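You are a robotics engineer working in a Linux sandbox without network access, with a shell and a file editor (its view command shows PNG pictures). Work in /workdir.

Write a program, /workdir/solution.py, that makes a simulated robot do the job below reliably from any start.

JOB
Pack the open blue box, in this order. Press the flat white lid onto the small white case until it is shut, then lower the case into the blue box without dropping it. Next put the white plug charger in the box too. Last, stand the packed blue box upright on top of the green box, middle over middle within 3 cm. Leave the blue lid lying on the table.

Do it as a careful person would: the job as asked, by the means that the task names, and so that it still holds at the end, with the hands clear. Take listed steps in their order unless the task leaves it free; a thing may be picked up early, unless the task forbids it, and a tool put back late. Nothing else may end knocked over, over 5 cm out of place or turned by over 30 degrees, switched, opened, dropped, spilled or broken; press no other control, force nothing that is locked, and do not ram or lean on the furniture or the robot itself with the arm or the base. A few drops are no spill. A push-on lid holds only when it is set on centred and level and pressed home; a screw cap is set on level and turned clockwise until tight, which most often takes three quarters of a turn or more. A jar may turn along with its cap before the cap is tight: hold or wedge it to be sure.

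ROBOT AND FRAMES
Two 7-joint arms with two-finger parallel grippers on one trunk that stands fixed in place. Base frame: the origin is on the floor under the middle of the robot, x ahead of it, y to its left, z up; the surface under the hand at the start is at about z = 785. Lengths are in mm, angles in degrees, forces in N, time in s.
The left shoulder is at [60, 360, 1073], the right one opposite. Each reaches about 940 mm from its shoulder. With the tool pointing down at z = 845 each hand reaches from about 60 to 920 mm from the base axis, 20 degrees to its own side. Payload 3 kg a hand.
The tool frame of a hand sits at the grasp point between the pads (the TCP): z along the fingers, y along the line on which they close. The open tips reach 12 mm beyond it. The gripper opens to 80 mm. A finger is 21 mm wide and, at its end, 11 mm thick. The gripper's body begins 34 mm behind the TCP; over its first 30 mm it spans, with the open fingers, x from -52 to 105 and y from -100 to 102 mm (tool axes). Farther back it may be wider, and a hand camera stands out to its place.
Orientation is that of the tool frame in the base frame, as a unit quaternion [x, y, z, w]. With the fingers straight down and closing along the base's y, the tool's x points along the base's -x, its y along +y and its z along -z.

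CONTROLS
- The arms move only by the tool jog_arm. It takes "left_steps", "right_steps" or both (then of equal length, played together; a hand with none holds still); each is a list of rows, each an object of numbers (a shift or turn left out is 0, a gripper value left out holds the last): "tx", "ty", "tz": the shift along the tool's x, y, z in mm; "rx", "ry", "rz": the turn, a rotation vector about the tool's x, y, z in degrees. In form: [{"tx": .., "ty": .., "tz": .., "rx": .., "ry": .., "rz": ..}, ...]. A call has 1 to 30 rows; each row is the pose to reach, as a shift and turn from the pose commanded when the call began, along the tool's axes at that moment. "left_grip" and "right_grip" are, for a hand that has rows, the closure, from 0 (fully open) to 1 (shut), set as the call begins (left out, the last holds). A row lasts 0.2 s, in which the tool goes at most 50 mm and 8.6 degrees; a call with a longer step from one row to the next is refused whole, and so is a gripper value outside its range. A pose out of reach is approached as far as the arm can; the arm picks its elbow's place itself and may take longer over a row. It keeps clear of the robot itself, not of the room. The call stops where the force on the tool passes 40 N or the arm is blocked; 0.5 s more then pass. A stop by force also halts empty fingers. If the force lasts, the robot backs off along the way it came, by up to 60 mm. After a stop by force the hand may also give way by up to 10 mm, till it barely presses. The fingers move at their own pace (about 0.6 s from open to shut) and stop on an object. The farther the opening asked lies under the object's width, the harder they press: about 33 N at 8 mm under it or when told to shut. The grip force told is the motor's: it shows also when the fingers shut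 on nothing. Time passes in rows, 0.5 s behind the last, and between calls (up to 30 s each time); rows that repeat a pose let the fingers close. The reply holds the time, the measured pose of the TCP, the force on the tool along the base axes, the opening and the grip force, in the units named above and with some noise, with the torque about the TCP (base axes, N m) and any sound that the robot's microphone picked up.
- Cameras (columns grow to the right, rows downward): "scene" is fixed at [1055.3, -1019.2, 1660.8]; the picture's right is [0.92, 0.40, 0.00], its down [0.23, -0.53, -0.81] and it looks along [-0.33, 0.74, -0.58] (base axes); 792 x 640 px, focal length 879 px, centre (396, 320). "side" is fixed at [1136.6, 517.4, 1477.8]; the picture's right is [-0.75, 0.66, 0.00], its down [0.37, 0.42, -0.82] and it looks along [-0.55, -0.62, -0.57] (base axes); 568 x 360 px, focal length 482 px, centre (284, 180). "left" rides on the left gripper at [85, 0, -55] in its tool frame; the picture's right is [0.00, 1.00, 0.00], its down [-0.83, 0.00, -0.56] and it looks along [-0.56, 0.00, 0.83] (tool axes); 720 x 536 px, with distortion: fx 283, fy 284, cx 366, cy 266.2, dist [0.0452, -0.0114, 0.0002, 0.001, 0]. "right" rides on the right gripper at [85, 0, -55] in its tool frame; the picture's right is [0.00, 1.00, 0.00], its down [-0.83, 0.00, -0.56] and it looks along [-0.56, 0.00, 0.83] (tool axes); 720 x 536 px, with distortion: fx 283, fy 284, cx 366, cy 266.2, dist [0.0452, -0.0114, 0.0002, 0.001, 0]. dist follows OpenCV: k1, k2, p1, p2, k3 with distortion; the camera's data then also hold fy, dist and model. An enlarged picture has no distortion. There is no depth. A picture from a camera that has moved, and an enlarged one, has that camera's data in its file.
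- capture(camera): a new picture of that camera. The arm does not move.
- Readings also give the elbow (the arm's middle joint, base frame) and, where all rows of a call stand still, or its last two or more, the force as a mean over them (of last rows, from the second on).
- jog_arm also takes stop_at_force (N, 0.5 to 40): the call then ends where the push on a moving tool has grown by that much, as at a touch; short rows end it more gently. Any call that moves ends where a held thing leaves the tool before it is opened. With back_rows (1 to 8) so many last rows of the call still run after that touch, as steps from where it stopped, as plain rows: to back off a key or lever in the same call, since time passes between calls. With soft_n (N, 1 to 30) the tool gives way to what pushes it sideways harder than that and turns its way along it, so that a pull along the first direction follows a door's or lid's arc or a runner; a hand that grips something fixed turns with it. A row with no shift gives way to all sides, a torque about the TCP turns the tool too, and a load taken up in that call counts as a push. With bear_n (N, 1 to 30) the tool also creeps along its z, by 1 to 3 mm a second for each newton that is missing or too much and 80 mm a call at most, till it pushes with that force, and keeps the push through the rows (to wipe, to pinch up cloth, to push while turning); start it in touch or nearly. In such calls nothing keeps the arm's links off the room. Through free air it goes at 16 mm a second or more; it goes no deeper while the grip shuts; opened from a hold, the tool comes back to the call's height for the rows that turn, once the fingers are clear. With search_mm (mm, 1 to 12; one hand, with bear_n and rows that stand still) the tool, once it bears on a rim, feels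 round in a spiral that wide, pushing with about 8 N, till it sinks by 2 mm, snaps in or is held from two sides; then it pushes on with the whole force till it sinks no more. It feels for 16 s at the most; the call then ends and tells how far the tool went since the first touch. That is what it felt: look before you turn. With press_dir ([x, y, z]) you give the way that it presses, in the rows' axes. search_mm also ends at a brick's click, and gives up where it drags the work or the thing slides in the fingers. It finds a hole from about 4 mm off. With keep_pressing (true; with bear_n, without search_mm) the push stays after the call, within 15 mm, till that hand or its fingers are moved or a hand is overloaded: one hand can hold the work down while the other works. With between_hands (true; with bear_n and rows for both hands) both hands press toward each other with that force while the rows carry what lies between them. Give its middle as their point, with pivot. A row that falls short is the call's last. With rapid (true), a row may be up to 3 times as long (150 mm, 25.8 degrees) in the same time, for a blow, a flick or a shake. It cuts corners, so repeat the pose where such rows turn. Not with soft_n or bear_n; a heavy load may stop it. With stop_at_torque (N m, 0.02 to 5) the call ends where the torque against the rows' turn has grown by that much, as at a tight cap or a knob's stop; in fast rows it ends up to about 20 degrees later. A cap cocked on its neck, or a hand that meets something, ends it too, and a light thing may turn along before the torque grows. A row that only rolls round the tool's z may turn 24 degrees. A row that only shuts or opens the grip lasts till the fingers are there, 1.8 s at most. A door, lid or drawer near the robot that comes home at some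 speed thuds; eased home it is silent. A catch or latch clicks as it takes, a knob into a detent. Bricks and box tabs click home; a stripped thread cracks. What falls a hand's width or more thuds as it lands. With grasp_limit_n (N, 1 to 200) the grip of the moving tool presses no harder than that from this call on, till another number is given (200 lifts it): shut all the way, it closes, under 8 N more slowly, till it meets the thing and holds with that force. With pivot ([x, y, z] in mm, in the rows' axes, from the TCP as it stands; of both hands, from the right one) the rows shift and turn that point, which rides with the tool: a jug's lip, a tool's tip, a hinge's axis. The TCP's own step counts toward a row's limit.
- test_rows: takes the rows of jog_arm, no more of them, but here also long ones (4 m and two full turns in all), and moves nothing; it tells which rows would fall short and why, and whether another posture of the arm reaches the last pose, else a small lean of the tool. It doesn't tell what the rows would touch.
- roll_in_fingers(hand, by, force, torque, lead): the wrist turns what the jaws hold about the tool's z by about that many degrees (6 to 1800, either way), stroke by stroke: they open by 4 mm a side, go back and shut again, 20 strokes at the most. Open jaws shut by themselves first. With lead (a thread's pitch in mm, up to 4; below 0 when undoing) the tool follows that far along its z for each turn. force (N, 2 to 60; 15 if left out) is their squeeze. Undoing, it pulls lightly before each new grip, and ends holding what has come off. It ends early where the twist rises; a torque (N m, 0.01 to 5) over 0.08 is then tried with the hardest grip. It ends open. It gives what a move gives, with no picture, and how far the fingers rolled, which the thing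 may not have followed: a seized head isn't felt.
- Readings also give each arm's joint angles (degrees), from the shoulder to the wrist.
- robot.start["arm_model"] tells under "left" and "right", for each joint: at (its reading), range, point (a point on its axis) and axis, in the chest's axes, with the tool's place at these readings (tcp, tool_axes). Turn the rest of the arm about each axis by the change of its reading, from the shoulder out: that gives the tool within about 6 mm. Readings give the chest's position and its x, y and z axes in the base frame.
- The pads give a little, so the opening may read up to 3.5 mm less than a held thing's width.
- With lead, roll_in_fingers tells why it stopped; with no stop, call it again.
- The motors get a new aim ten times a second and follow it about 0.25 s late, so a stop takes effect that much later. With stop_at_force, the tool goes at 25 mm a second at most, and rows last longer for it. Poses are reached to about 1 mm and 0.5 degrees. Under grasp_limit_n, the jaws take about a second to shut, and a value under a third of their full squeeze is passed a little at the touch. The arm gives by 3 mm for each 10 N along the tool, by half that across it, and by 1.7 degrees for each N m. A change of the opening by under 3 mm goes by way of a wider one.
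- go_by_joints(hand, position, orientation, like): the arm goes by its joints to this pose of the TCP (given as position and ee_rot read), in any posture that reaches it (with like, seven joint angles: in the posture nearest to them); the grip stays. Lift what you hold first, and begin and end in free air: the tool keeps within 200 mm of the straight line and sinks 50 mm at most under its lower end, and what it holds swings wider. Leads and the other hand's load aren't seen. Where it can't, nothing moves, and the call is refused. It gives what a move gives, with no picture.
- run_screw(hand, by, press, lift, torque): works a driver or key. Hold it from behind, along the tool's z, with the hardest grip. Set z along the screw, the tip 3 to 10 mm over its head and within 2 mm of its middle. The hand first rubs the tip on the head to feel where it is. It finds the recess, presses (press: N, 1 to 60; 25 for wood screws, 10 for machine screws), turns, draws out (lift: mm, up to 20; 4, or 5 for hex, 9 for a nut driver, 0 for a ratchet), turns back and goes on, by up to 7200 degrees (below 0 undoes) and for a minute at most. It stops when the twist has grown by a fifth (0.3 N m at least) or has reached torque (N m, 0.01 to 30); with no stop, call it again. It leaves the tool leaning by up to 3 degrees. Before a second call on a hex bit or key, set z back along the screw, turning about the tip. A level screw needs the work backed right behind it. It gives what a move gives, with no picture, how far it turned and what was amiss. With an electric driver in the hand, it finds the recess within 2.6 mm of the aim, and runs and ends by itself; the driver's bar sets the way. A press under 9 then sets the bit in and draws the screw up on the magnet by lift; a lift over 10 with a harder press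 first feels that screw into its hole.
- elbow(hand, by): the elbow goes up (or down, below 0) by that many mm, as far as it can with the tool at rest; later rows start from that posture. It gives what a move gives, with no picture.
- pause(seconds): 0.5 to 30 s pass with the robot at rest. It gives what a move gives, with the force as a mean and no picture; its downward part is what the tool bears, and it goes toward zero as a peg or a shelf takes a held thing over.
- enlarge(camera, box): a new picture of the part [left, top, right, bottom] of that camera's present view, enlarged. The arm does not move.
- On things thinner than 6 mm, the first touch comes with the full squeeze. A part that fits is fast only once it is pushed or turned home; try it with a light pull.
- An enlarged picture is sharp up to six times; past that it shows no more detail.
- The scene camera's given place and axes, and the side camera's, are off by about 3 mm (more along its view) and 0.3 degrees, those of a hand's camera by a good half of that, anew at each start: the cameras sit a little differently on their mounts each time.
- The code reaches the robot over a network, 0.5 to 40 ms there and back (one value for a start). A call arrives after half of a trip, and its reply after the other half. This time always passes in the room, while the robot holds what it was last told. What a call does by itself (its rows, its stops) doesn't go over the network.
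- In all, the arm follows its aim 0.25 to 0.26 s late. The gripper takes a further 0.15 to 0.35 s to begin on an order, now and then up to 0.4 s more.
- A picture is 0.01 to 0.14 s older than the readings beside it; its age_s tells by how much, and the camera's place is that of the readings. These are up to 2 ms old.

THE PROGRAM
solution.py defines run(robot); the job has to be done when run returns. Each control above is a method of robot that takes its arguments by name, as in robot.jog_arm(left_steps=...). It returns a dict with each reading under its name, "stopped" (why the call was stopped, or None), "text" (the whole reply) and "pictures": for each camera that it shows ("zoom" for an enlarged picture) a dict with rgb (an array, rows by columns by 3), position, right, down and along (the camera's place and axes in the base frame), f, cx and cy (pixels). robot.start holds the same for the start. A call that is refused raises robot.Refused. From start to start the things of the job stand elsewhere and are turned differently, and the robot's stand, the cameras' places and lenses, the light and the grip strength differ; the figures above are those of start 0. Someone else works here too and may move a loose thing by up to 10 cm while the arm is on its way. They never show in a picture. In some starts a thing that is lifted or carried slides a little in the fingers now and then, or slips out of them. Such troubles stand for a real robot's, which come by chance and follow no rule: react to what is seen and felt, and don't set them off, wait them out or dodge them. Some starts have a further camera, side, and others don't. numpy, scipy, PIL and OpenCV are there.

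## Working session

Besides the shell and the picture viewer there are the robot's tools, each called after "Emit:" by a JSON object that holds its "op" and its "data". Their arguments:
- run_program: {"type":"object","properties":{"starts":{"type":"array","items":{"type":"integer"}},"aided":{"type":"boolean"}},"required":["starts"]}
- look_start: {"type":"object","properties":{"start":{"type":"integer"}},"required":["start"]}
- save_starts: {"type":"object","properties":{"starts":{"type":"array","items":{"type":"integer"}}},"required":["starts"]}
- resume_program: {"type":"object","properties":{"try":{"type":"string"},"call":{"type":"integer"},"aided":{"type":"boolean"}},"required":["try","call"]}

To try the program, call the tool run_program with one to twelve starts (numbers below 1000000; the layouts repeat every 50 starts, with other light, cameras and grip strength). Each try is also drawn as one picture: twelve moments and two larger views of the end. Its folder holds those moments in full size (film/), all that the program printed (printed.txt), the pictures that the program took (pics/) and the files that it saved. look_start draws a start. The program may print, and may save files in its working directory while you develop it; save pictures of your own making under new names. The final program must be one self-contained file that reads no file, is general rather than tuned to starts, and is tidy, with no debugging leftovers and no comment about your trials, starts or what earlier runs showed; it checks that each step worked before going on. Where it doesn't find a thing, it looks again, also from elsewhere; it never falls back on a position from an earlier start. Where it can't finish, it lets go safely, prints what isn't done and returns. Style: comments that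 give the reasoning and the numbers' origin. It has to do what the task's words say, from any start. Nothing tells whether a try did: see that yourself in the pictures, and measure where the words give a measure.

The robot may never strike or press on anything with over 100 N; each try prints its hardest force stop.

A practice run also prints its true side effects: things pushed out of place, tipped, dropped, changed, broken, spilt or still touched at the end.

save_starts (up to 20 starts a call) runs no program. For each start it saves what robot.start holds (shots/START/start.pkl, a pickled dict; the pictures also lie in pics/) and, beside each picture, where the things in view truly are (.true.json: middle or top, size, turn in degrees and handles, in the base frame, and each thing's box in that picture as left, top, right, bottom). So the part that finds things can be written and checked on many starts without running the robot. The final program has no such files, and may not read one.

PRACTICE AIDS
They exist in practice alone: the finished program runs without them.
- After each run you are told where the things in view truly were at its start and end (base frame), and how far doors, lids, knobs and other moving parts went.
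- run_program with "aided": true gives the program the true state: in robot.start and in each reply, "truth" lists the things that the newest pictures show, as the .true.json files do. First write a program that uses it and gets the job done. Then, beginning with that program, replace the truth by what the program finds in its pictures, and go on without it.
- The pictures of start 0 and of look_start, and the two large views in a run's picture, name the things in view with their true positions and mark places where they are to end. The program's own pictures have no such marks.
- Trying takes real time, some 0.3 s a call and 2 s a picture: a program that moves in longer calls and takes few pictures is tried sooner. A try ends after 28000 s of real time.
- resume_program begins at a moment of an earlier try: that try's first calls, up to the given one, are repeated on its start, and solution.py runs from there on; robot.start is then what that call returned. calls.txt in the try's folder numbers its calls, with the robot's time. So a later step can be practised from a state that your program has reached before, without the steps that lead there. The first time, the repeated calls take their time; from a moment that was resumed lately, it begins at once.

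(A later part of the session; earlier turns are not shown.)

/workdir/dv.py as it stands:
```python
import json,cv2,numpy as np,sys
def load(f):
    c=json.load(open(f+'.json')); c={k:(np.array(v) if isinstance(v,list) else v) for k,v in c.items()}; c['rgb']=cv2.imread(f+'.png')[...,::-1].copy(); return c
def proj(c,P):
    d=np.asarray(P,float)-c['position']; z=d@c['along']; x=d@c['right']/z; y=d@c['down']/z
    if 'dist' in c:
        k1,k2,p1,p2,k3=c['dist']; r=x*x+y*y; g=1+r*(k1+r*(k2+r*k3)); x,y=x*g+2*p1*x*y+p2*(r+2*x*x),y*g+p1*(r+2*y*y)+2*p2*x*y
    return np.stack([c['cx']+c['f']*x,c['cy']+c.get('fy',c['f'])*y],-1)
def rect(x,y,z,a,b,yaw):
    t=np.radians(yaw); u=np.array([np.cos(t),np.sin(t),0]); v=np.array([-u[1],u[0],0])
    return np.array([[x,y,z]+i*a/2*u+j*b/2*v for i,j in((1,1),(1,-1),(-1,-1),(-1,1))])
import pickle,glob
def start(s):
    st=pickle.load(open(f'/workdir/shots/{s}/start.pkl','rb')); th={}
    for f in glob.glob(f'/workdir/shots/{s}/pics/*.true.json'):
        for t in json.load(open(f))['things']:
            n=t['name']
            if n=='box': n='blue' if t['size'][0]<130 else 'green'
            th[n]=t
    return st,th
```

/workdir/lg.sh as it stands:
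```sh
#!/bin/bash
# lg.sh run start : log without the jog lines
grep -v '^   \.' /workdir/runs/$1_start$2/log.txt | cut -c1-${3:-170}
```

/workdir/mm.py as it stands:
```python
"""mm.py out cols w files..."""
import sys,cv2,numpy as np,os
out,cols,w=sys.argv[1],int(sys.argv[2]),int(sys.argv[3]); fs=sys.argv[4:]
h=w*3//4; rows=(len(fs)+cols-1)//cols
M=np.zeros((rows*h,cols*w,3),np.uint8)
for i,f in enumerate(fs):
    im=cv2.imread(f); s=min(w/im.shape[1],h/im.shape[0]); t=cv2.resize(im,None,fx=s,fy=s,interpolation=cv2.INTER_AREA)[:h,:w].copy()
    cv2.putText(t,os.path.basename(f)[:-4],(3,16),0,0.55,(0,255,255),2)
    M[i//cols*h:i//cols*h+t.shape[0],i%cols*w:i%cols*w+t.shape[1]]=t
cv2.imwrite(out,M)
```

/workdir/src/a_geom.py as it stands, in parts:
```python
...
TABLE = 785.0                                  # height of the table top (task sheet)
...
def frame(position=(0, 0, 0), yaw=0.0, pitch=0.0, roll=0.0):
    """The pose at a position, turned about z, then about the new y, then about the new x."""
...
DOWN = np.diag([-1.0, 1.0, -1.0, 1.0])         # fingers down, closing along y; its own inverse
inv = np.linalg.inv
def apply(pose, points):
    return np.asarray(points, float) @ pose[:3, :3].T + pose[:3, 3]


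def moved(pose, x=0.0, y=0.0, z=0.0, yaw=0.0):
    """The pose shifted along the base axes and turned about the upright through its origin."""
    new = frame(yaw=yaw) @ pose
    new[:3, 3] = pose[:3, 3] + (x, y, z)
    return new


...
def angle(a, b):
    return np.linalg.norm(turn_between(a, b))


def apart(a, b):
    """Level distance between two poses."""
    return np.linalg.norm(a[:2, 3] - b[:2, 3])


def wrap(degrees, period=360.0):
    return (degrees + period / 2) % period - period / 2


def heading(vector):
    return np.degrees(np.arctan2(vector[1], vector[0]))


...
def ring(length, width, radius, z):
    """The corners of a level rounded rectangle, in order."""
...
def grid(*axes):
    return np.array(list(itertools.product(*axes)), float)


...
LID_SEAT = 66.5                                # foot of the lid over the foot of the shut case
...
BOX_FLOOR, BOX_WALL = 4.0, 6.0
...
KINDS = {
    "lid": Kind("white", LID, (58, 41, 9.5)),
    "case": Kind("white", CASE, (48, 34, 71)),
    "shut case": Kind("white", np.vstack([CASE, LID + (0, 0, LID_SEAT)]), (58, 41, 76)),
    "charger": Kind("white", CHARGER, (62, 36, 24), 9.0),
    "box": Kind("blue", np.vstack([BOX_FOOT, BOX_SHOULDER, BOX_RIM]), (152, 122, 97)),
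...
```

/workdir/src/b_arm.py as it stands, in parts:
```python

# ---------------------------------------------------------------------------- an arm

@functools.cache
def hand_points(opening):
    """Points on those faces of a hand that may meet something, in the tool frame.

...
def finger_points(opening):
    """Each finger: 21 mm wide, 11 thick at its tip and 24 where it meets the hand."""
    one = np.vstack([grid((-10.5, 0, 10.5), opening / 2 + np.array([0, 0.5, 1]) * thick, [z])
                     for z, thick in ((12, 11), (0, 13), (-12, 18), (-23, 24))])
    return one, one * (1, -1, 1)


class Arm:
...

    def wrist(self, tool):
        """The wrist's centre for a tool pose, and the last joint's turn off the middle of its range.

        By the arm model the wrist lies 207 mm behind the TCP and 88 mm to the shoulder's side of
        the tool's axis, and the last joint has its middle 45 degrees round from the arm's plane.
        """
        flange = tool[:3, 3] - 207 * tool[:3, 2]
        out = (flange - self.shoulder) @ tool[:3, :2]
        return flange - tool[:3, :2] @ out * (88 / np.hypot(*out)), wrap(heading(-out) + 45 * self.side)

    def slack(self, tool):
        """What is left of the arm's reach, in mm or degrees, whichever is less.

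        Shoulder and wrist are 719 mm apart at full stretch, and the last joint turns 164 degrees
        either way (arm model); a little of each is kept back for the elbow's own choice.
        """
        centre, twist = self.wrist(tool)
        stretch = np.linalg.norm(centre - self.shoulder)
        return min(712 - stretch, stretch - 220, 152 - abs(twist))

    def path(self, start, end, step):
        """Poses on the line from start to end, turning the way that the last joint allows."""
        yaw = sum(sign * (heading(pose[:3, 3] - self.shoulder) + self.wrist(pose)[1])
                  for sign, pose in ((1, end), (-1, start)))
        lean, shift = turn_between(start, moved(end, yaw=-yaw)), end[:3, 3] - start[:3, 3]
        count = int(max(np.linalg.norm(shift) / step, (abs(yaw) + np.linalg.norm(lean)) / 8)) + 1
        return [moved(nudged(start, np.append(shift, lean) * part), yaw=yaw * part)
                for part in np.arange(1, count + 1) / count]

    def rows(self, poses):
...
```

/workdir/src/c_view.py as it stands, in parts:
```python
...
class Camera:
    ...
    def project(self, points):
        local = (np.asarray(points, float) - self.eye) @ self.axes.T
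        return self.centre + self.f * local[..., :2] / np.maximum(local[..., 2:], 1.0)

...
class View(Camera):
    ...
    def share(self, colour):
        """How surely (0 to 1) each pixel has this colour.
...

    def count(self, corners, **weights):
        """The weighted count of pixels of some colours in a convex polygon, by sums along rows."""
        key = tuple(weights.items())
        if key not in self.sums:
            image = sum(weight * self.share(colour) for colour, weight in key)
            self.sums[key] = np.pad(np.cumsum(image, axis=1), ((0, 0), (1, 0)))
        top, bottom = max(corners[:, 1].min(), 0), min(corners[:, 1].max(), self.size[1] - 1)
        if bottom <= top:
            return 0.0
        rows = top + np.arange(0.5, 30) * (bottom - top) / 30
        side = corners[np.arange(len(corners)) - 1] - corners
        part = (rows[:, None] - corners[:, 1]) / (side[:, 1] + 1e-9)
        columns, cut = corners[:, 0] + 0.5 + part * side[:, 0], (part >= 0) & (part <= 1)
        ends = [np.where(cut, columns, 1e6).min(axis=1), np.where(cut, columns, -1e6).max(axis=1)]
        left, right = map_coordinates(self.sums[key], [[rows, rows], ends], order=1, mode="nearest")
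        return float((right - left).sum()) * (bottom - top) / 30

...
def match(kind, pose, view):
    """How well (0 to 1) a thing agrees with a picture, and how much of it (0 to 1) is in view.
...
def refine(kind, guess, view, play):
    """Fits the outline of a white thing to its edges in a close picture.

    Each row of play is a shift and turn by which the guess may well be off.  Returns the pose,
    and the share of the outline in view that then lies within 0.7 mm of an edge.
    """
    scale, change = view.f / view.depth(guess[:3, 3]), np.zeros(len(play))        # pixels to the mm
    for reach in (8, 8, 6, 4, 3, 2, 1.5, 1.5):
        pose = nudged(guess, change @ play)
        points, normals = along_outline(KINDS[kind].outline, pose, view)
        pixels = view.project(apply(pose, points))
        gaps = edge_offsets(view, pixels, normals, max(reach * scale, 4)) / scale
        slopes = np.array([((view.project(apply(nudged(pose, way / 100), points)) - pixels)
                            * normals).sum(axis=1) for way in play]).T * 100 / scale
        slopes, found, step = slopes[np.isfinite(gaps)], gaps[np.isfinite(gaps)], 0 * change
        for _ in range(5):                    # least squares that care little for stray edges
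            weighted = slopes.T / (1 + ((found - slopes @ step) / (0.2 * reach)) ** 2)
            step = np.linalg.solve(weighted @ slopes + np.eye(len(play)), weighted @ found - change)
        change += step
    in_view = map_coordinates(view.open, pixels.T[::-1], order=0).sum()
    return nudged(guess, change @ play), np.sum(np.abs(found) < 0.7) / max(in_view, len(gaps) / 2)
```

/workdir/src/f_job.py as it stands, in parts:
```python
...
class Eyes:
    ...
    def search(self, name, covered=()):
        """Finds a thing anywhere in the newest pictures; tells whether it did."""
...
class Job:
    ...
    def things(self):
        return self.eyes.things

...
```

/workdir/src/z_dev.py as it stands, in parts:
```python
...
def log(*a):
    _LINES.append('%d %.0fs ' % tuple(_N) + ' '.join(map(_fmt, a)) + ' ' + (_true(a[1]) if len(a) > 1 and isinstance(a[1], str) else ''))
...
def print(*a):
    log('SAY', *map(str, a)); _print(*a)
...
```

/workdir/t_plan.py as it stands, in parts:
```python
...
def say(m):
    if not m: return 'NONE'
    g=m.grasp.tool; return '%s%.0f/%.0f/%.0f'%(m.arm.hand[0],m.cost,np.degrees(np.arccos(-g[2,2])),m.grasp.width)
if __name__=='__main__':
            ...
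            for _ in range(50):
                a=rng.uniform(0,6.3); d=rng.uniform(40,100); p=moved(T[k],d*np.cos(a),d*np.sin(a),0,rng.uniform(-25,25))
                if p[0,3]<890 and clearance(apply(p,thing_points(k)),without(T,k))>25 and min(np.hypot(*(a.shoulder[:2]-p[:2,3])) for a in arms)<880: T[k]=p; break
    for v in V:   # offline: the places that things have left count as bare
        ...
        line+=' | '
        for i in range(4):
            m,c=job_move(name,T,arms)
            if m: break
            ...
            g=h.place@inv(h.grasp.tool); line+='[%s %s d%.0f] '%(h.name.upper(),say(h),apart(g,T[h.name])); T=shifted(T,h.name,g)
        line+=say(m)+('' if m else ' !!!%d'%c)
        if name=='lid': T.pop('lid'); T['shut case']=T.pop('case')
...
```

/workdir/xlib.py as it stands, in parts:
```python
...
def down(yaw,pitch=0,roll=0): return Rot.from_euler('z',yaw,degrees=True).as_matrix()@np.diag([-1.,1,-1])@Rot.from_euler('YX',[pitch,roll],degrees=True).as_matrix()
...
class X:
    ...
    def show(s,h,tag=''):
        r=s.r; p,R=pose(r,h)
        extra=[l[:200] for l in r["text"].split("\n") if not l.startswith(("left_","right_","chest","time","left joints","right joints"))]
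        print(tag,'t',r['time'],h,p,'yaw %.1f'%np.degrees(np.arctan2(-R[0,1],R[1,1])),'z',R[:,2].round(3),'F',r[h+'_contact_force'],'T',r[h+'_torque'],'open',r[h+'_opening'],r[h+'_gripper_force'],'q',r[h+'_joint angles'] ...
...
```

```bash
cd /workdir; for s in 23 28; do echo == $s; ./lg.sh 015 $s 150 | tail -n +5; done; echo == 17; grep -A30 "move charger" runs/015_start17/log.txt | cut -c1-250 | sed -n 6,16p; echo == 15;  ./lg.sh 015 15 150 | tail -n +5 | grep "seat\|press\|in hand\|move"
```

```text
== 23
3 0s move lid left (822.8 289.5 798.6 y-269.7 t0) 23.61 41 TRUE(820 292 785 y90 t0)
8 24s measure lid left (818.8 288.9 785.2 y89.9 t0) 1.00 0.98 1.00 TRUE(820 292 785 y90 t0)
11 29s closed lid left (819.6 290.2 798.9 y89.8 t0) 40.30 TRUE(820 292 785 y90 t0)
14 32s in hand lid left (677.9 314.6 887.3 y46.3 t14) 0.41 [ 1.8 -0.9  2.6] 13.60 TRUE(679 316 885 y47 t0)
15 32s measure case left (664.4 300.2 785.2 y46.8 t0) 0.94 0.96 0.63 TRUE(667 302 785 y-133 t0)
17 35s seat lid left (665.5 300.8 869.4 y46.9 t14) [-0.5 -0.8  6.3]  TRUE(665 301 849 y47 t14)
20 37s in hand lid left (672.1 311.5 878.3 y46.8 t12) 0.75 [-2.2  0.2 -3.5] 12.05 TRUE(675 314 872 y47 t14)
21 37s measure case left (661.9 298.6 785.7 y47.0 t0) 0.97 0.96 0.36 TRUE(665 301 785 y-133 t0)
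21 37s measure case left (661.9 298.6 785.7 y47.0 t0) 0.97 0.96 0.36 TRUE(665 301 785 y-133 t0)
21 37s SAY SETBACK the case is not where it was 
21 37s holding at setback 40.30 
25 37s survey [] [] 
25 37s END cpu 15 
== 28
3 0s move case right (810.9 -147.7 850.0 y52.1 t0) 40.73 34 TRUE(810 -144 785 y52 t0)
8 26s measure case right (810.2 -144.0 782.2 y-128.3 t0) 0.95 0.99 0.92 TRUE(810 -144 785 y52 t0)
11 31s closed case right (808.4 -145.1 848.7 y51.8 t0) 33.40 TRUE(810 -144 785 y52 t0)
17 39s measure case right (579.1 -119.6 782.4 y-120.1 t0) 0.91 0.93 0.94 TRUE(579 -120 785 y60 t0)
17 39s move lid left (825.9 152.0 800.2 y0.1 t10) 20.57 58 TRUE(820 157 785 y90 t0)
22 51s measure lid left (818.6 154.5 784.7 y-269.8 t0) 1.00 0.98 1.00 TRUE(820 157 785 y90 t0)
25 56s closed lid left (818.8 155.4 799.9 y0.2 t10) 57.50 TRUE(820 156 785 y90 t0)
28 61s in hand lid left (592.2 -127.8 882.6 y60.3 t0) 1.00 [-1.2 -1.1 -0.4] 0.26 TRUE(594 -126 883 y60 t0)
29 61s measure case left (577.7 -121.6 784.4 y-119.8 t0) 0.96 0.90 0.86 TRUE(579 -120 785 y60 t0)
31 64s seat lid left (578.4 -119.2 866.5 y-29.6 t10) [0.4 0.3 0.2]  TRUE(579 -120 852 y60 t0)
33 68s press lid left (578.3 -119.1 865.2 y-29.6 t10) [ 0.3  0.4 -1.1] True TRUE(579 -120 850 y60 t0)
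35 71s move shut case right (577.7 -121.6 859.0 y60.2 t0) 32.38 41 TRUE(579 -119 785 y60 t0)
40 80s measure shut case right (579.4 -118.9 780.9 y-119.8 t0) 0.83 0.98 1.00 TRUE(579 -119 785 y60 t0)
43 85s closed shut case right (581.3 -118.9 856.6 y60.3 t0) 40.50 TRUE(580 -120 785 y60 t0)
43 85s SAY SETBACK there is no way to put the shut case in its place 
43 85s holding at setback 40.50 
47 85s survey [] [] 
47 85s END cpu 17 
== 17
41 75s measure charger right (883.6 -217.8 784.6 y-130.2 t0) 0.88 0.93 0.99 TRUE(883 -221 785 y-130 t0)
   .42 r [ 883.6 -218.5  846.3] o57.6 F[ 0.8 -2.  -0.2] n1   {'rger': ([877.0, -228.0, 797.0], -130.0, 0)}
   .43 r [ 884.4 -218.5  805.3] o57.6 F[ 0.5 -0.1  0.3] n3   {'rger': ([877.0, -228.0, 797.0], -130.0, 0)}
   .44 r [ 883.9 -218.3  805.5] o35.4 F[-0.8  0.9 -0.6] n5   {'rger': ([876.0, -227.0, 797.0], -130.0, 0)}
44 80s closed charger right (883.9 -218.3 805.5 y49.5 t20) 35.40 TRUE(882 -220 785 y-130 t0)
   .45 r [ 883.9 -217.8  929. ] o35.4 F[-0.5 -1.4 -0.5] n5   {'rger': ([876.0, -227.0, 920.0], -130.0, 0)}
   .46 r [ 622.  -281.6  933.8] o35.4 F[0.4 0.1 0.1] n13   {'blue': ([650.0, -307.0, 833.0], -132.0, 0), 'rger': ([632.0, -291.0, 930.0], -42.0, 20), ' lid': ([669.0, -325.0, 859.0], -42.0, 0)}
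47 85s in hand charger right (625.2 -286.3 914.0 y-222.6 t20) 0.87 [ 1.5  0.1 -0.2] 0.12 TRUE(625 -285 908 y-42 t20)
48 85s measure box right (643.8 -300.9 785.0 y-224.3 t0) 0.96 0.80 TRUE(650 -307 785 y-42 t0)
   .49 r [ 621.6 -278.8  933.5] o35.4 F[ 0.4 -0.5 -0.9] n1   {'blue': ([650.0, -307.0, 833.0], -132.0, 0), 'rger': ([632.0, -289.0, 930.0], -44.0, 20), ' lid': ([669.0, -325.0, 859.0], -42.0, 0)}
   .50 r [ 621.4 -278.5  863.9] o35.4 F[-0.7 -0.1 -0.7] n5   {'case': ([669.0, -325.0, 824.0], -42.0, 0), 'blue': ([650.0, -307.0, 833.0], -132.0, 0), 'rger': ([631.0, -288.0, 860.0], -44.0, 20), ' lid': ([669.0, -325.0, 859.0], -42.0, 0)}
== 15
3 0s move case right (818.6 -68.6 851.2 y22.5 t10) 35.17 34 TRUE(818 -71 785 y22 t0)
17 31s move lid left (821.4 30.3 801.5 y0.2 t20) 30.40 58 TRUE(820 34 785 y90 t0)
30 52s in hand lid left (675.4 -41.8 881.0 y59.9 t1) 0.66 [ 5.5  0.3 -1. ] 1.03 TRUE(673 -43 881 y60 t0)
33 54s seat lid left (659.7 -44.7 871.5 y-30.5 t21) [ 0.2 -0.6  4.6]  TRUE(659 -44 856 y60 t1)
36 56s in hand lid left (674.6 -48.3 883.5 y60.0 t0) 0.64 [-0.2  0.1  0.1] 0.10 TRUE(672 -50 884 y60 t1)
39 60s seat lid left (658.9 -43.9 866.9 y-30.1 t21) [-0.8 -0.1  0. ]  TRUE(658 -43 851 y60 t1)
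41 64s press lid left (658.7 -44.2 865.6 y-30.0 t21) [-1.  -0.4 -1.3] True TRUE(657 -43 850 y60 t0)
43 66s move shut case right (660.9 -41.6 859.0 y59.8 t0) 34.67 41 TRUE(657 -43 785 y60 t0)
54 85s in hand shut case right (629.1 -261.3 898.6 y-25.3 t0) 0.75 [-0.3  0.8 -3.3] 0.18 TRUE(627 -259 902 y-25 t0)
59 96s move charger right (835.3 -314.5 803.0 y-6.1 t0) 33.43 36 TRUE(832 -313 785 y-6 t0)
70 113s in hand charger right (554.2 -229.7 914.1 y-25.8 t1) 0.92 [ 0.4 -0.9 -2.5] 1.42 TRUE(552 -228 917 y-26 t0)
75 120s move box right (620.9 -194.4 862.7 y-25.5 t0) 17.61 6.00 TRUE(593 -245 785 y-26 t0)
```

```bash
cd /workdir; ls runs/015_start23/pics | grep zoom.png | tr '\n' ' '; cd runs; python3 /workdir/mm.py /tmp/a.png 3 520 015_start23/pics/020_zoom.png 015_start23/pics/021_zoom.png $(ls 015_start15/pics/*zoom.png | sed -n 7,8p) $(ls 014_start4/pics/*zoom.png | sed -n 5,6p)
```

```text
001_zoom.png 003_zoom.png 004_zoom.png 012_zoom.png 019_zoom.png 020_zoom.png 026_zoom.png 027_zoom.png [ WARN:0@0.040] global loadsave.cpp:275 findDecoder imread_('015_start23/pics/021_zoom.png'): can't open/read file: check file path/integrity
Traceback (most recent call last):
  File "/workdir/mm.py", line 7, in <module>
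    im=cv2.imread(f); s=min(w/im.shape[1],h/im.shape[0]); t=cv2.resize(im,None,fx=s,fy=s,interpolation=cv2.INTER_AREA)[:h,:w].copy()
                              ^^^^^^^^
AttributeError: 'NoneType' object has no attribute 'shape'
```

View /tmp/a.png

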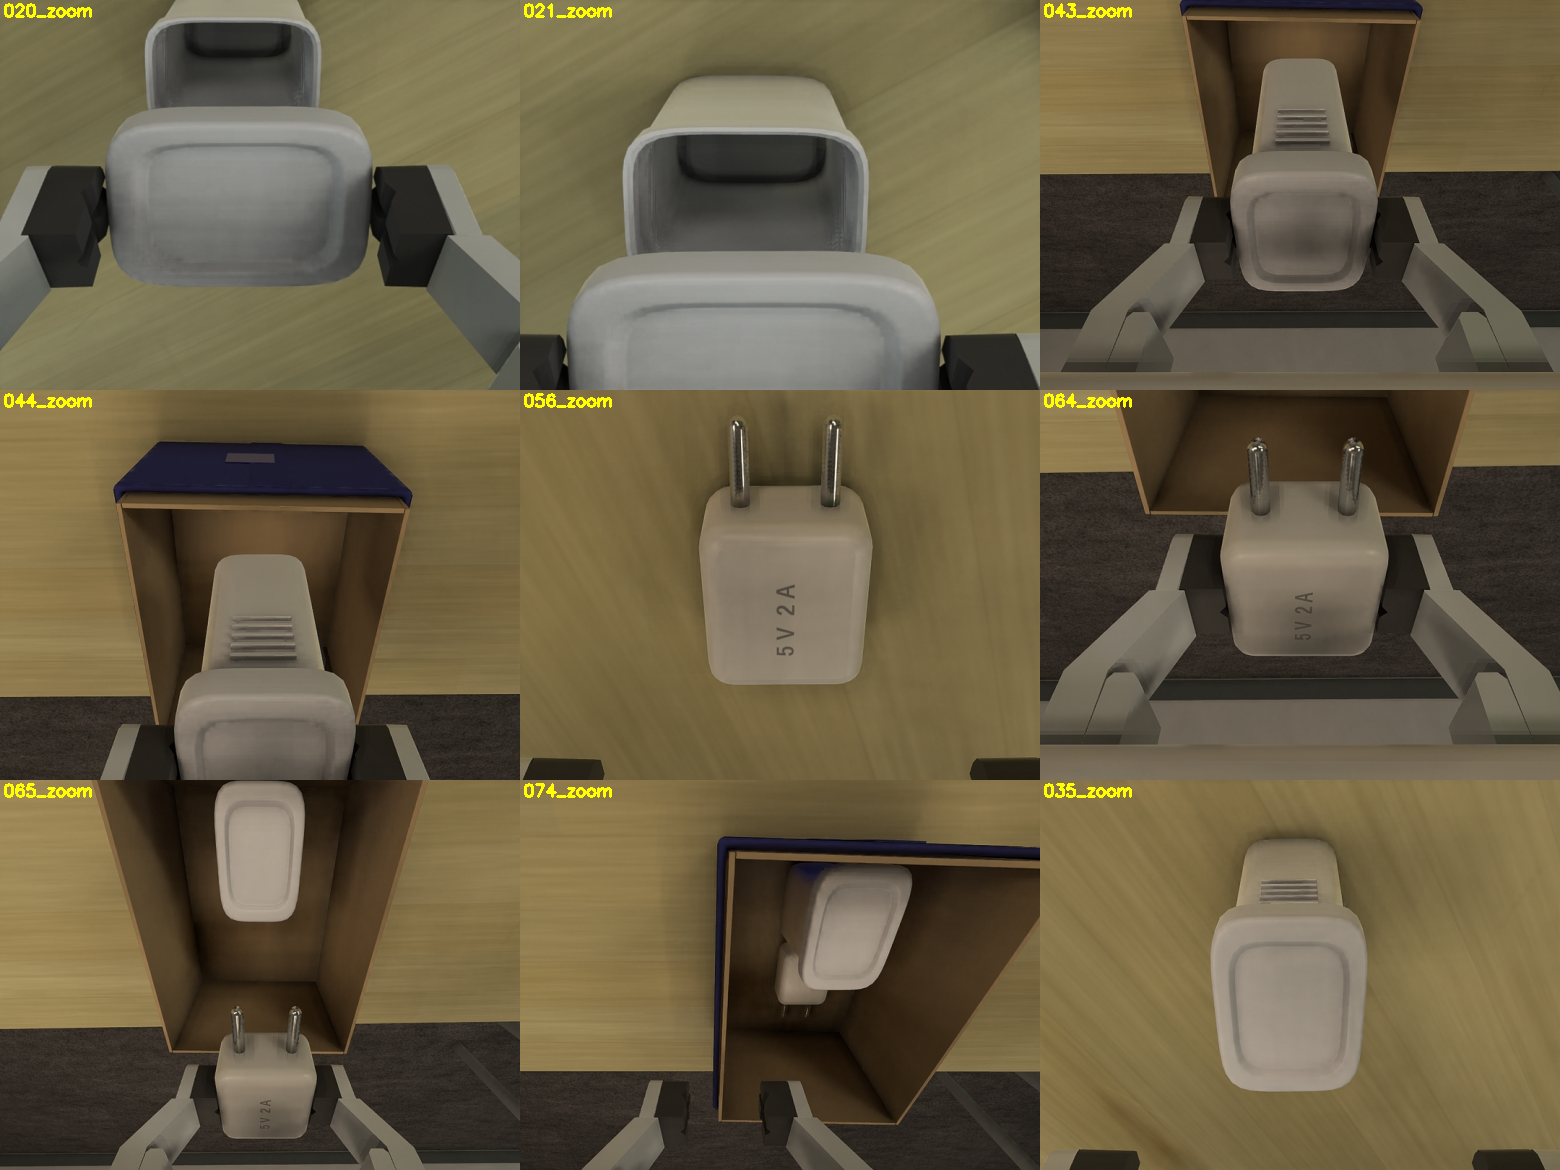

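```bash
cd /workdir/runs; python3 /workdir/mm.py /tmp/a.png 3 480 015_start23/pics/019_zoom.png 015_start23/pics/020_zoom.png 015_start23/pics/026_zoom.png $(ls 015_start15/pics/*zoom.png | sed -n 7,7p) $(ls 014_start4/pics/*zoom.png | sed -n 5,6p)
```

```text
(no output)
```

View /tmp/a.png

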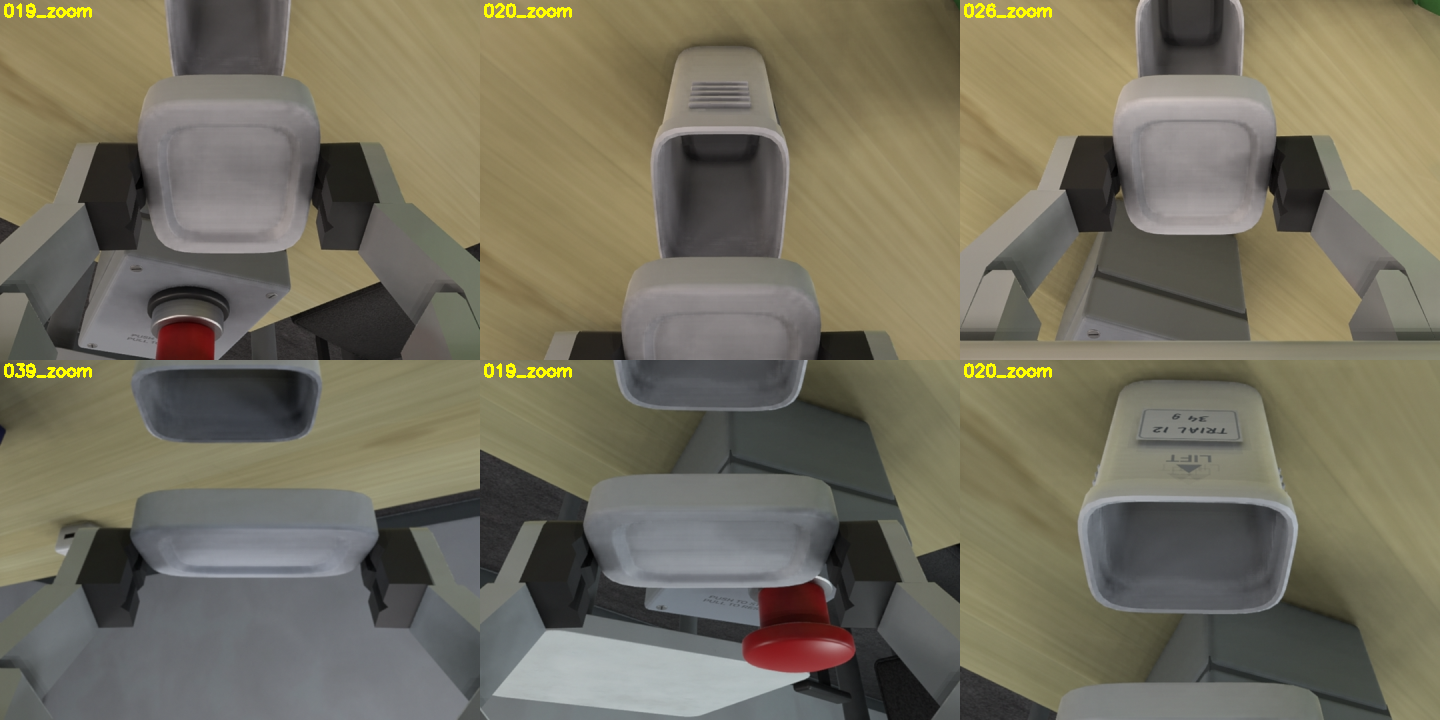

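```bash
cd /workdir; cat > t_slide.py <<'E'
import re,sys,glob,ast,numpy as np
K={'lid':' lid','case':'case','shut case':'case','charger':'rger','box':'blue'}
for f in sorted(sum((glob.glob(f'runs/{r}_start*/log.txt') for r in sys.argv[1:]),[])):
    name=None; out=[]
    for l in open(f):
        m=re.search(r' closed (.*?) (left|right) ',l)
        if m: name=m[1]; d=[]; out.append((name,d)); w=None; continue
        m=re.match(r'\s+\.\d+ . \[(.*?)\] o([\d.]+) .*?(\{.*\})$',l)
        if m and name:
            o=float(m[2]); w=w or o
            if o>w+4: name=None; continue
            t=ast.literal_eval(m[3]).get(K[name]); p=np.array(m[1].split(),float)
            d.append((t[0][2]-p[2],np.hypot(*(t[0][:2]-p[:2])),t[2],o) if t else (np.nan,)*3+(o,))
    print(f.split('/')[1],' | '.join('%s %s'%(n[:4],' '.join('%.0f'%v for v in np.nanmax(d,0)-np.nanmin(d,0))) for n,d in out if d))
E
python3 t_slide.py 013 014 015 2>/dev/null
```

```text
013_start2 lid 1 1 1 0
013_start7 lid 1 1 0 0 | shut 0 1 0 0 | char 1 1 0 0 | box 1 1 1 0
014_start10 lid 1 1 1 0 | shut 1 1 0 0 | shut 1 1 1 0 | char 2 2 10 0
014_start13 lid 1 0 0 0 | shut 1 1 0 0 | shut 1 1 2 0 | char 0 1 0 0 | box 0 1 0 0
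014_start16 case 0 1 0 0 | lid 1 1 2 0 | shut 0 1 1 0 | char 4 3 20 0 | box 0 0 0 0
014_start19 lid 1 1 1 0 | shut 1 0 0 0 | char 1 1 0 0 | box 0 1 1 0
014_start2 lid 1 1 2 0 | shut 1 1 0 0 | char 1 1 0 0 | box 1 1 0 0
014_start4 lid 1 0 1 0 | shut 0 1 0 0 | shut 0 0 0 0 | box 1 0 1 0 | char 1 1 0 0 | box 1 0 1 0
014_start6 case 1 1 0 0 | lid 1 0 0 0 | shut 1 1 1 0 | char 4 4 20 0 | box 1 1 0 0
014_start8 case 1 1 0 0 | lid 1 1 1 0 | shut 0 1 0 0 | char 0 1 0 0 | box 0 1 1 0
015_start15 case 1 0 0 0 | lid 1 1 1 0 | shut 0 0 0 0 | char 0 1 0 0 | box 1 1 0 0
015_start17 lid 1 1 1 0 | shut 1 1 0 0 | char 6 2 20 0 | box 1 0 1 0
015_start18 lid 1 1 1 0 | shut 0 0 1 0
015_start20 case 1 0 0 0 | lid 1 1 1 0 | shut 1 0 0 0 | char 2 4 19 0 | box 1 1 0 0
015_start21 lid 1 1 2 0 | shut 1 1 0 0 | char 4 4 20 0 | box 1 1 0 0
015_start22 case 1 1 0 0 | lid 1 1 2 0 | shut 0 0 1 0 | char 1 0 0 0 | box 1 1 1 0
015_start23 lid 1 2 14 0
015_start24 lid 1 1 1 0 | shut 1 1 1 0 | char 0 1 0 0 | box 0 1 0 0
015_start25 lid 1 0 2 0 | shut 1 1 0 0 | char 4 9 40 0 | box 1 1 1 0
015_start26 lid 1 1 0 0 | shut 1 0 1 0 | char 1 1 0 0 | box 1 0 0 0
015_start27 lid 1 1 1 0 | shut 2 1 0 0 | char 0 1 0 0 | box 1 0 1 0
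015_start28 case 1 0 0 0 | lid 0 1 0 0
```

```bash
cd /workdir; cp -r src src_v1; python3 - <<'E'
p='src/b_arm.py'; s=open(p).read()
old=s[s.index('    def wrist(self, tool):'):s.index('    def path(')]
new='''    def wrist(self, tool):
        """The wrist's centre, and the last joint's turn off its middle, for one or many tool poses.

        By the arm model the wrist lies 207 mm behind the TCP and 88 mm to the shoulder's side of
        the tool's axis, and the last joint has its middle 45 degrees round from the arm's plane.
        """
        x, y, z, tcp = np.moveaxis(tool[..., :3, :], -1, 0)
        flange = tcp - 207 * z
        a, b = (((self.shoulder - flange) * axis).sum(axis=-1, keepdims=True) for axis in (x, y))
        return (flange + 88 * (a * x + b * y) / np.hypot(a, b),
                wrap(heading((a, b))[..., 0] + 45 * self.side))

    def slack(self, tool):
        """What is left of the arm's reach, in mm or degrees, whichever is less.

        By the arm model, shoulder and wrist are 719 mm apart at full stretch and about 200 when
        folded, and the last joint turns 164 degrees either way.  A little of each is kept back.
        """
        centre, twist = self.wrist(tool)
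        stretch = np.linalg.norm(centre - self.shoulder, axis=-1)
        return np.min([716 - stretch, stretch - 220, 155 - abs(twist)], axis=0)

    def body(self, tool, opening):
        """Points on the hand and under the wrist, which comes low when the hand leans."""
        centre = self.wrist(tool)[0]
        return np.vstack([apply(tool, hand_points(round(opening))),
                          apply(frame(centre, heading(centre - self.shoulder)), WRIST)])

'''
s=s.replace(old,new)
s=s.replace('''# ---------------------------------------------------------------------------- an arm
''','''# ---------------------------------------------------------------------------- an arm

WRIST = grid((-45, 0, 45), np.linspace(-100, 100, 7), [-55])  # its underside: a drum lying across

''')
open(p,'w').write(s)
E
cat > src/e_plan.py <<'E'


# ---------------------------------------------------------------------------- choosing moves

# tool: the tool's pose in the thing's frame.  width: of the thing.  opening: on the way down.
Grasp = namedtuple("Grasp", "cost tool width opening")
Move = namedtuple("Move", "cost name arm grasp place")        # place: the tool's pose at the release
BASES = {"lid": "case", "shut case": "box", "charger": "box", "box": "green box"}   # what goes where
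MOVABLE = ("case", "shut case", "box", "charger", "lid")
SPARE = 22.0               # the fingers come down this much wider than a thing
RELEASE = 10.0             # and let go by opening this much
MARGIN = 3.0               # of room and of reach in a plan: close looks and poses are good to 2 mm
BARRED = 500.0             # no move with this cost is planned; one under way may still be finished


@functools.cache
def foot_points(name):
    """Points on the foot of the room that a thing takes, close enough to meet the box's wall."""
    length, width, _ = KINDS[name].size
    return grid(np.linspace(-length / 2, length / 2, int(length / 7) + 2) + KINDS[name].ahead,
                np.linspace(-width / 2, width / 2, int(width / 7) + 2), [0])


def outside(points, name, pose):
    """How far each point is outside a thing, seen from above; below 0 within it."""
    kind, local = KINDS[name], (points - pose[:3, 3]) @ pose[:3, :3]
    return np.maximum(np.abs(local[..., 0] - kind.ahead) - kind.size[0] / 2,
                      np.abs(local[..., 1]) - kind.size[1] / 2)


def top_of(name, pose):
    return pose[2, 3] + KINDS[name].size[2]


def clearance(points, things):
    """About how near the points come to any thing; the box counts as four thin walls.

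    All things stand on something, so what is clear here is clear all the way up.
    """
    least = np.inf
    for name, pose in things.items():
        level = outside(points, name, pose)
        if name == "box":
            level = np.abs(level + BOX_WALL / 2) - BOX_WALL / 2
        least = min(least, np.maximum(level, points[:, 2] - top_of(name, pose)).min())
    return least


def contents(things):
    return [name for name in ("shut case", "charger") if name in things and "box" in things
            and outside(things[name][:3, 3], "box", things["box"]) < 0]


def without(things, *names):
    """The other things; what is in the box counts as part of it."""
    names += tuple(contents(things)) if "box" in names else ()
    return {name: pose for name, pose in things.items() if name not in names}


def shifted(things, name, pose):
    """The things after one has gone to a new pose, with whatever is in it."""
    if name not in things:
        return {**things, name: pose}
    motion = pose @ inv(things[name])
    return {**{other: motion @ old for other, old in things.items()}, **without(things, name)}


def tightness(room, ample):
    """A cost for having little room or reach left."""
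    return max(0, 20 - 20 * room / ample) + BARRED * (room < MARGIN) if room >= 0 else np.inf


def burden(arm, tool, opening, things):
    """The cost of coming down to a pose from over the tallest things."""
    cost = tightness(min(arm.slack(tool), arm.slack(moved(tool, z=TABLE + 200 - tool[2, 3]))), 24)
    if cost == np.inf:
        return cost
    points = arm.body(tool, opening)
    if points[:, 2].min() < TABLE - 2:
        return np.inf
    near = {name: pose for name, pose in things.items() if apart(pose, tool) < 400}
    crossing = max(0, -arm.side * tool[1, 3] - 100)           # into the other arm's half
    return cost + tightness(clearance(points, near), 12) + crossing / 10


def sink(lean):
    """How far the TCP can go below the rim of the box, with the hand's belly 4 mm above it."""
    return 23.3 * np.cos(np.radians(lean)) - 31 * abs(np.sin(np.radians(lean))) - 4


@functools.cache
def grasps(name, awkward):
    """The ways to take a thing, the best first.  A leaning hand reaches further, but costs more.

    The awkward ways only serve to bring a thing nearer: the hand leans further, or also
    sideways, or stands off to one side so that the far finger draws the thing in.
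    """
    length, width, height = KINDS[name].size
    found = []
    for yaw in range(0, 360, 180 if name == "charger" else 90):           # never on the pins
        across = length if yaw % 180 else width
        if name == "box":                      # astride a wall, best the middle of a long one
            wall = (across - BOX_WALL) / 2
            found += [Grasp(2 * abs(lean) + abs(along) + (wall - 58) / 2, frame(yaw=yaw)
                            @ frame((along, side * wall, height - sink(lean)), pitch=lean) @ DOWN,
                            BOX_WALL, BOX_WALL + SPARE)
                      for side, along, lean in grid((1, -1), (0, -25, 25), range(-20, 21, 10))]
            continue
        styles = [(0, 0)] + [(side, roll) for side in (1, -1) for roll in (0, 10)
                             if awkward and not (roll and name == "lid")]
        for lean, (side, roll) in itertools.product(range(-55, 56, 5) if awkward else range(-30, 31, 10), styles):
            tool = frame((8 * np.sign(lean) * (abs(lean) > 30), side * (35 - across / 2), 0),
                         pitch=lean, roll=-side * roll) @ DOWN
            opening = 80 if side else min(across + SPARE, 80)
            # The fingers reach 18 mm down a thing (13 down the shut case, which is to go deep
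            # into the box), but keep 1.6 mm off the table.
            tips = max(height - (13 if name == "shut case" else 18), 1.6)
            tool[2, 3] = tips - apply(tool, np.vstack(finger_points(opening)))[:, 2].min()
            found.append(Grasp(abs(lean) + 25 * abs(side) + 2 * roll, frame(yaw=yaw) @ tool, across, opening))
    return sorted(found, key=lambda grasp: grasp.cost)


def picks(name, things, arms, awkward=False):
    """Yields the grasps that an arm can take where the thing is now, as (cost, arm, grasp)."""
    ways = grasps(name, awkward)
    tools = things[name] @ np.array([grasp.tool for grasp in ways])
    for i, hand in np.argwhere(np.array([arm.slack(tools) for arm in arms]).T >= MARGIN):
        arm, grasp, tool = arms[hand], ways[i], tools[i]
        cost = grasp.cost + burden(arm, tool, grasp.opening, things)
        if cost < BARRED:                      # a hand that is there already is preferred
            yield cost + min(apart(arm.pose, tool), 100) / 15 + angle(arm.pose, tool) / 20, arm, grasp


def places(name, things, grasp):
    """Where the job wants a thing: each as a cost and the tool's pose for this grasp."""
    base = things[BASES[name]]
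    if name == "lid":
        goals = [(0, frame((0, 0, LID_SEAT), yaw)) for yaw in (0, 180)]
    elif name == "box":                        # squared with the green box if the wrist allows
        goals = [(25 * bool(yaw % 90), frame((0, 0, KINDS["green box"].size[2]), yaw))
                 for yaw in range(0, 360, 30)]
    elif name == "shut case":                  # lengthwise in one half of the box
        goals = [(0, frame((x, 0, BOX_FLOOR), yaw)) for x in (35, -35) for yaw in (0, 180)]
    else:                                      # level, and as deep as the hand's belly allows
        lean = np.degrees(np.arccos(min(-grasp.tool[2, 2], 1)))
        z = KINDS["box"].size[2] - sink(lean) - grasp.tool[2, 3]
        goals = [(0, frame((x, 0, z), yaw)) for x in (-40, -30, -20, 20, 30, 40) for yaw in (0, 180)]
    return [(cost, base @ goal @ grasp.tool) for cost, goal in goals]


def best_place(name, arm, grasp, start, options, things):
    """The cheapest of the options for a thing that comes from the tool pose start: (cost, pose)."""
    best, others, twist = (np.inf, None), without(things, name), arm.wrist(start)[1]
    for cost, tool in options:
        cost += abs(arm.wrist(tool)[1] - twist) / 15
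        if cost < best[0]:
            cost += burden(arm, tool, grasp.width + RELEASE, others)
        if cost < best[0]:
            goal = tool @ inv(grasp.tool)
            carriers = [BASES[name]] if name in ("lid", "box") and goal[2, 3] > TABLE + 30 else []
            cost += tightness(clearance(apply(goal, foot_points(name)), without(others, *carriers)), 12)
        if cost < best[0]:
            best = (cost, tool)
    return best


def best_move(name, things, ways, options):
    """The cheapest pair of one of the ways to pick a thing up and one of its options(grasp)."""
    best, least = None, BARRED
    for cost, arm, grasp in ways:
        if cost < least:
            more, place = best_place(name, arm, grasp, things[name] @ grasp.tool, options(grasp), things)
            if cost + more < least:
                best, least = Move(cost + more, name, arm, grasp, place), cost + more
    return best


def job_move(name, things, arms):
    """The best move that takes a thing where the job wants it, or None."""
    return best_move(name, things, picks(name, things, arms), functools.partial(places, name, things))


def difficulty(name, things, arms):
    """The cost of the job's move.  If there is none, each thing that is wanting counts, so that
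    half a remedy shows as a gain: a grasp, a way to put the thing down, a hold on it or its base."""
    move = job_move(name, things, arms)
    if move:
        return move.cost
    upright = [(0, arm, grasp) for arm in arms for grasp in grasps(name, False) if grasp.cost < 5]
    given = [any(picks(name, things, arms)),
             best_move(name, things, upright, functools.partial(places, name, things))]
    given += [any(picks(other, things, arms, True)) for other in (name, BASES[name]) if other in MOVABLE]
    return BARRED * (1 + sum(not need for need in given))


def free_spots(name, things, arms, views):
    """Places on bare table for a thing, as (cost, x, y): near, roomy and in reach of both arms."""
    others, radius, found = without(things, name), np.hypot(*KINDS[name].size[:2]) / 2, []
    for x, y in grid(range(340, 821, 40), range(-360, 361, 40)):
        disc = np.vstack([ring(2 * r, 2 * r, r, TABLE) for r in (radius / 3, radius)]) + (x, y, 0)
        room = clearance(disc, others)
        wood = np.max([view.at("wood", disc) for view in views], axis=0) > 0.5
        own = outside(disc, name, things[name]) < 15
        if room > 10 and (wood | own).mean() > 0.9:
            # An upright hand reaches 800 mm from its shoulder.
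            beyond = sum(max(0, np.hypot(*(arm.shoulder[:2] - (x, y))) - 740) for arm in arms)
            found.append((apart(frame((x, y, 0)), things[name]) / 8 + max(0, 110 - room) / 2
                          + beyond / (8 if name == "box" else 2), x, y))
    return sorted(found)[:25]


def moves_aside(name, things, ways, spots):
    """Yields moves that set a thing down at the free spots, turned each way."""
    for (cost, x, y), yaw in itertools.product(spots, range(0, 180, 30)):
        move = best_move(name, things, ways, lambda grasp: [
            (cost, frame((x, y, TABLE), yaw + half) @ grasp.tool) for half in (0, 180)])
        if move:
            yield move


def helping_move(name, things, arms, views):
    """A move of one of the job's own things that brings this one's move nearer, or None."""
    now = difficulty(name, things, arms)
    best, least = None, now
    for helper in MOVABLE:
        if helper not in things or helper in contents(things) or least < BARRED:
            continue
        # Of another thing, ask first whether it would help at all to have it out of the way.
        if helper not in (name, BASES[name]) and difficulty(name, without(things, helper), arms) >= now:
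            continue
        ways = sorted(itertools.islice(picks(helper, things, arms, True), 40), key=lambda way: way[0])[:8]
        moves, good = moves_aside(helper, things, ways, free_spots(helper, things, arms, views)), 0
        for move in itertools.islice(moves, 60):
            cost = difficulty(name, shifted(things, helper, move.place @ inv(move.grasp.tool)), arms)
            if move.cost + cost < least:
                best, least = move, move.cost + cost
            good += cost < now
            if good >= (10 if least < BARRED else 30):
                break
    return best
E
python3 - <<'E'
p='/workdir/src/c_view.py'; s=open(p).read()
s=s.replace('''    def count(self, corners, **weights):''','''    def at(self, colour, points):
        """The share of a colour where these points show."""
        return map_coordinates(self.share(colour), self.project(points).T[::-1], order=0)

    def count(self, corners, **weights):''')
open(p,'w').write(s)
p='/workdir/t_plan.py'; s=open(p).read()
s=s.replace("m,c=job_move(name,T,arms)","m=job_move(name,T,arms)").replace("' !!!%d'%c","' !!!%d'%difficulty(name,T,arms)").replace('thing_points','foot_points').replace("range(4):","range(5):")
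s=s.replace("'%s%.0f/%.0f/%.0f'%(m.arm.hand[0],m.cost,np.degrees(np.arccos(-g[2,2])),m.grasp.width)","'%s%.0f/%.0f/%.0f%s'%(m.arm.hand[0],m.cost,np.degrees(np.arccos(min(1,-g[2,2]))),m.grasp.width,('s' if abs(g[:3,3]@g[:3,1])>5 and m.name!='box' else '')+('r' if abs(g[2,1])>.1 else ''))")
s=s.replace("rng.uniform(-25,25))","rng.uniform(-25,25) if k=='lid' else rng.uniform(0,360))")
open(p,'w').write(s)
E
export OMP_NUM_THREADS=1; (python3 t_plan.py 0 20 > /tmp/p1.txt 2>&1 &); python3 t_plan.py 20 40 > /tmp/p2.txt 2>&1; sleep 30; cat /tmp/p1.txt /tmp/p2.txt
```

```text
0 9s  | [CASE r90/30/34 d180] l48/30/58 | r35/0/41 | [BOX r43/0/6 d152] [CHARGER r136/10/36sr d470] r37/0/36 | l24/0/6
1 5s  | [CASE r82/25/34 d284] r37/20/58 | r35/0/41 | [CHARGER r131/10/36sr d450] r36/0/36 | r22/0/6
2 0s  | l47/20/58 | r34/0/41 | r43/0/36 | r21/0/6
3 21s  | [CASE l70/0/34 d359] l52/30/58 | [BOX r73/0/6 d70] r35/0/41 | [CHARGER l141/36/36sr d274] r41/0/36 | r28/0/6
4 6s  | l25/10/58 | [SHUT CASE l55/0/58 d158] r34/0/41 | [BOX r40/0/6 d118] r34/0/36 | r26/0/6
5 0s  | l34/20/58 | l45/0/41 | r50/10/36 | r24/0/6
6 1s  | [CASE r47/0/48 d155] l23/10/58 | r38/0/41 | r79/20/36 | r20/0/6
7 1s  | l31/0/58 | l47/0/41 | r42/0/36 | l31/0/6
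8 1s  | [CASE l77/25/34 d322] l35/0/41 | r36/0/41 | l48/0/36 | l34/0/6
9 5s  | l44/20/58 | r40/0/41 | [CHARGER r106/10/36sr d280] r35/0/36 | r22/0/6
10 2s  | l22/0/58 | [SHUT CASE l29/0/58 d140] r41/0/41 | r45/10/36 | r22/0/6
20 1s  | [CASE r64/5/34 d279] l34/20/58 | r35/0/41 | r54/20/36 | r22/0/6
21 0s  | l29/0/58 | r31/0/41 | r57/10/36 | r22/0/6
22 2s  | [CASE l31/0/48 d166] l33/20/58 | r38/0/41 | r37/0/36 | r24/0/6
23 1s  | l29/0/41 | l32/0/41 | l54/10/36 | l26/0/6
24 3s  | l37/10/58 | [SHUT CASE l26/0/41 d124] r33/0/41 | r47/0/36 | r27/0/6
25 1s  | r21/0/41 | r40/0/41 | l53/0/36 | r31/0/6
26 0s  | l24/10/58 | l47/0/41 | r45/0/36 | r19/0/6
27 0s  | l48/20/58 | r35/0/41 | r39/0/36 | r28/0/6
28 1s  | [CASE r51/0/34 d231] l24/10/58 | r35/0/41 | r38/0/36 | r24/0/6
29 4s  | [LID l112/35/58 d366] r29/10/58 | r66/0/41 | r35/0/36 | r27/0/6
30 0s  | r49/20/58 | r36/0/41 | r35/0/36 | r25/0/6
31 1s  | [CASE r64/15/48 d262] l23/10/58 | r37/0/41 | r48/0/36 | r24/0/6
32 0s  | l44/20/58 | r40/0/41 | r53/10/36 | r22/0/6
33 2s  | l43/0/41 | [SHUT CASE l40/0/41 d220] r34/0/41 | r40/0/36 | r38/0/6
34 1s  | [CASE l84/20/34 d217] l34/20/58 | r38/0/41 | r58/20/36 | r32/0/6
35 2s  | l27/10/58 | r32/0/41 | [BOX r54/0/6 d191] l83/20/36 | r23/0/6
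36 1s  | [CASE r66/15/48 d301] l25/10/58 | l40/0/41 | r62/20/36 | r21/0/6
37 2s  | l66/20/41 | [SHUT CASE l86/20/41 d235] r32/0/41 | r44/0/36 | r20/0/6
38 2s  | l38/10/58 | r36/0/41 | [BOX r54/0/6 d235] r35/0/36 | r25/0/6
39 1s  | [CASE l71/15/34 d169] l26/10/58 | r40/0/41 | r52/10/36 | r27/0/6
```

```bash
sleep 45; tail -n +12 /tmp/p1.txt
```

```text
11 6s  | NONE !!!1500 | l49/0/41 | l49/0/36 | r24/0/6
12 2s  | l22/10/58 | r36/0/41 | [BOX r61/0/6 d105] r37/0/36 | r23/0/6
13 2s  | l28/10/58 | [SHUT CASE r49/0/58 d311] r34/0/41 | r35/0/36 | l31/0/6
14 1s  | [CASE r143/45/48 d462] l61/30/58 | r33/0/41 | r42/0/36 | r24/0/6
15 1s  | [CASE r45/10/34 d161] l34/20/58 | r37/0/41 | r37/0/36 | r22/0/6
16 1s  | [CASE r28/0/34 d124] l37/0/41 | r31/0/41 | r76/20/36 | r23/0/6
17 0s  | l34/20/58 | r38/0/41 | r78/20/36 | r24/0/6
18 1s  | [CASE l40/0/34 d200] l23/10/58 | r37/0/41 | r52/10/36 | l26/0/6
19 0s  | l23/0/58 | l44/0/41 | l43/0/36 | r35/0/6
```

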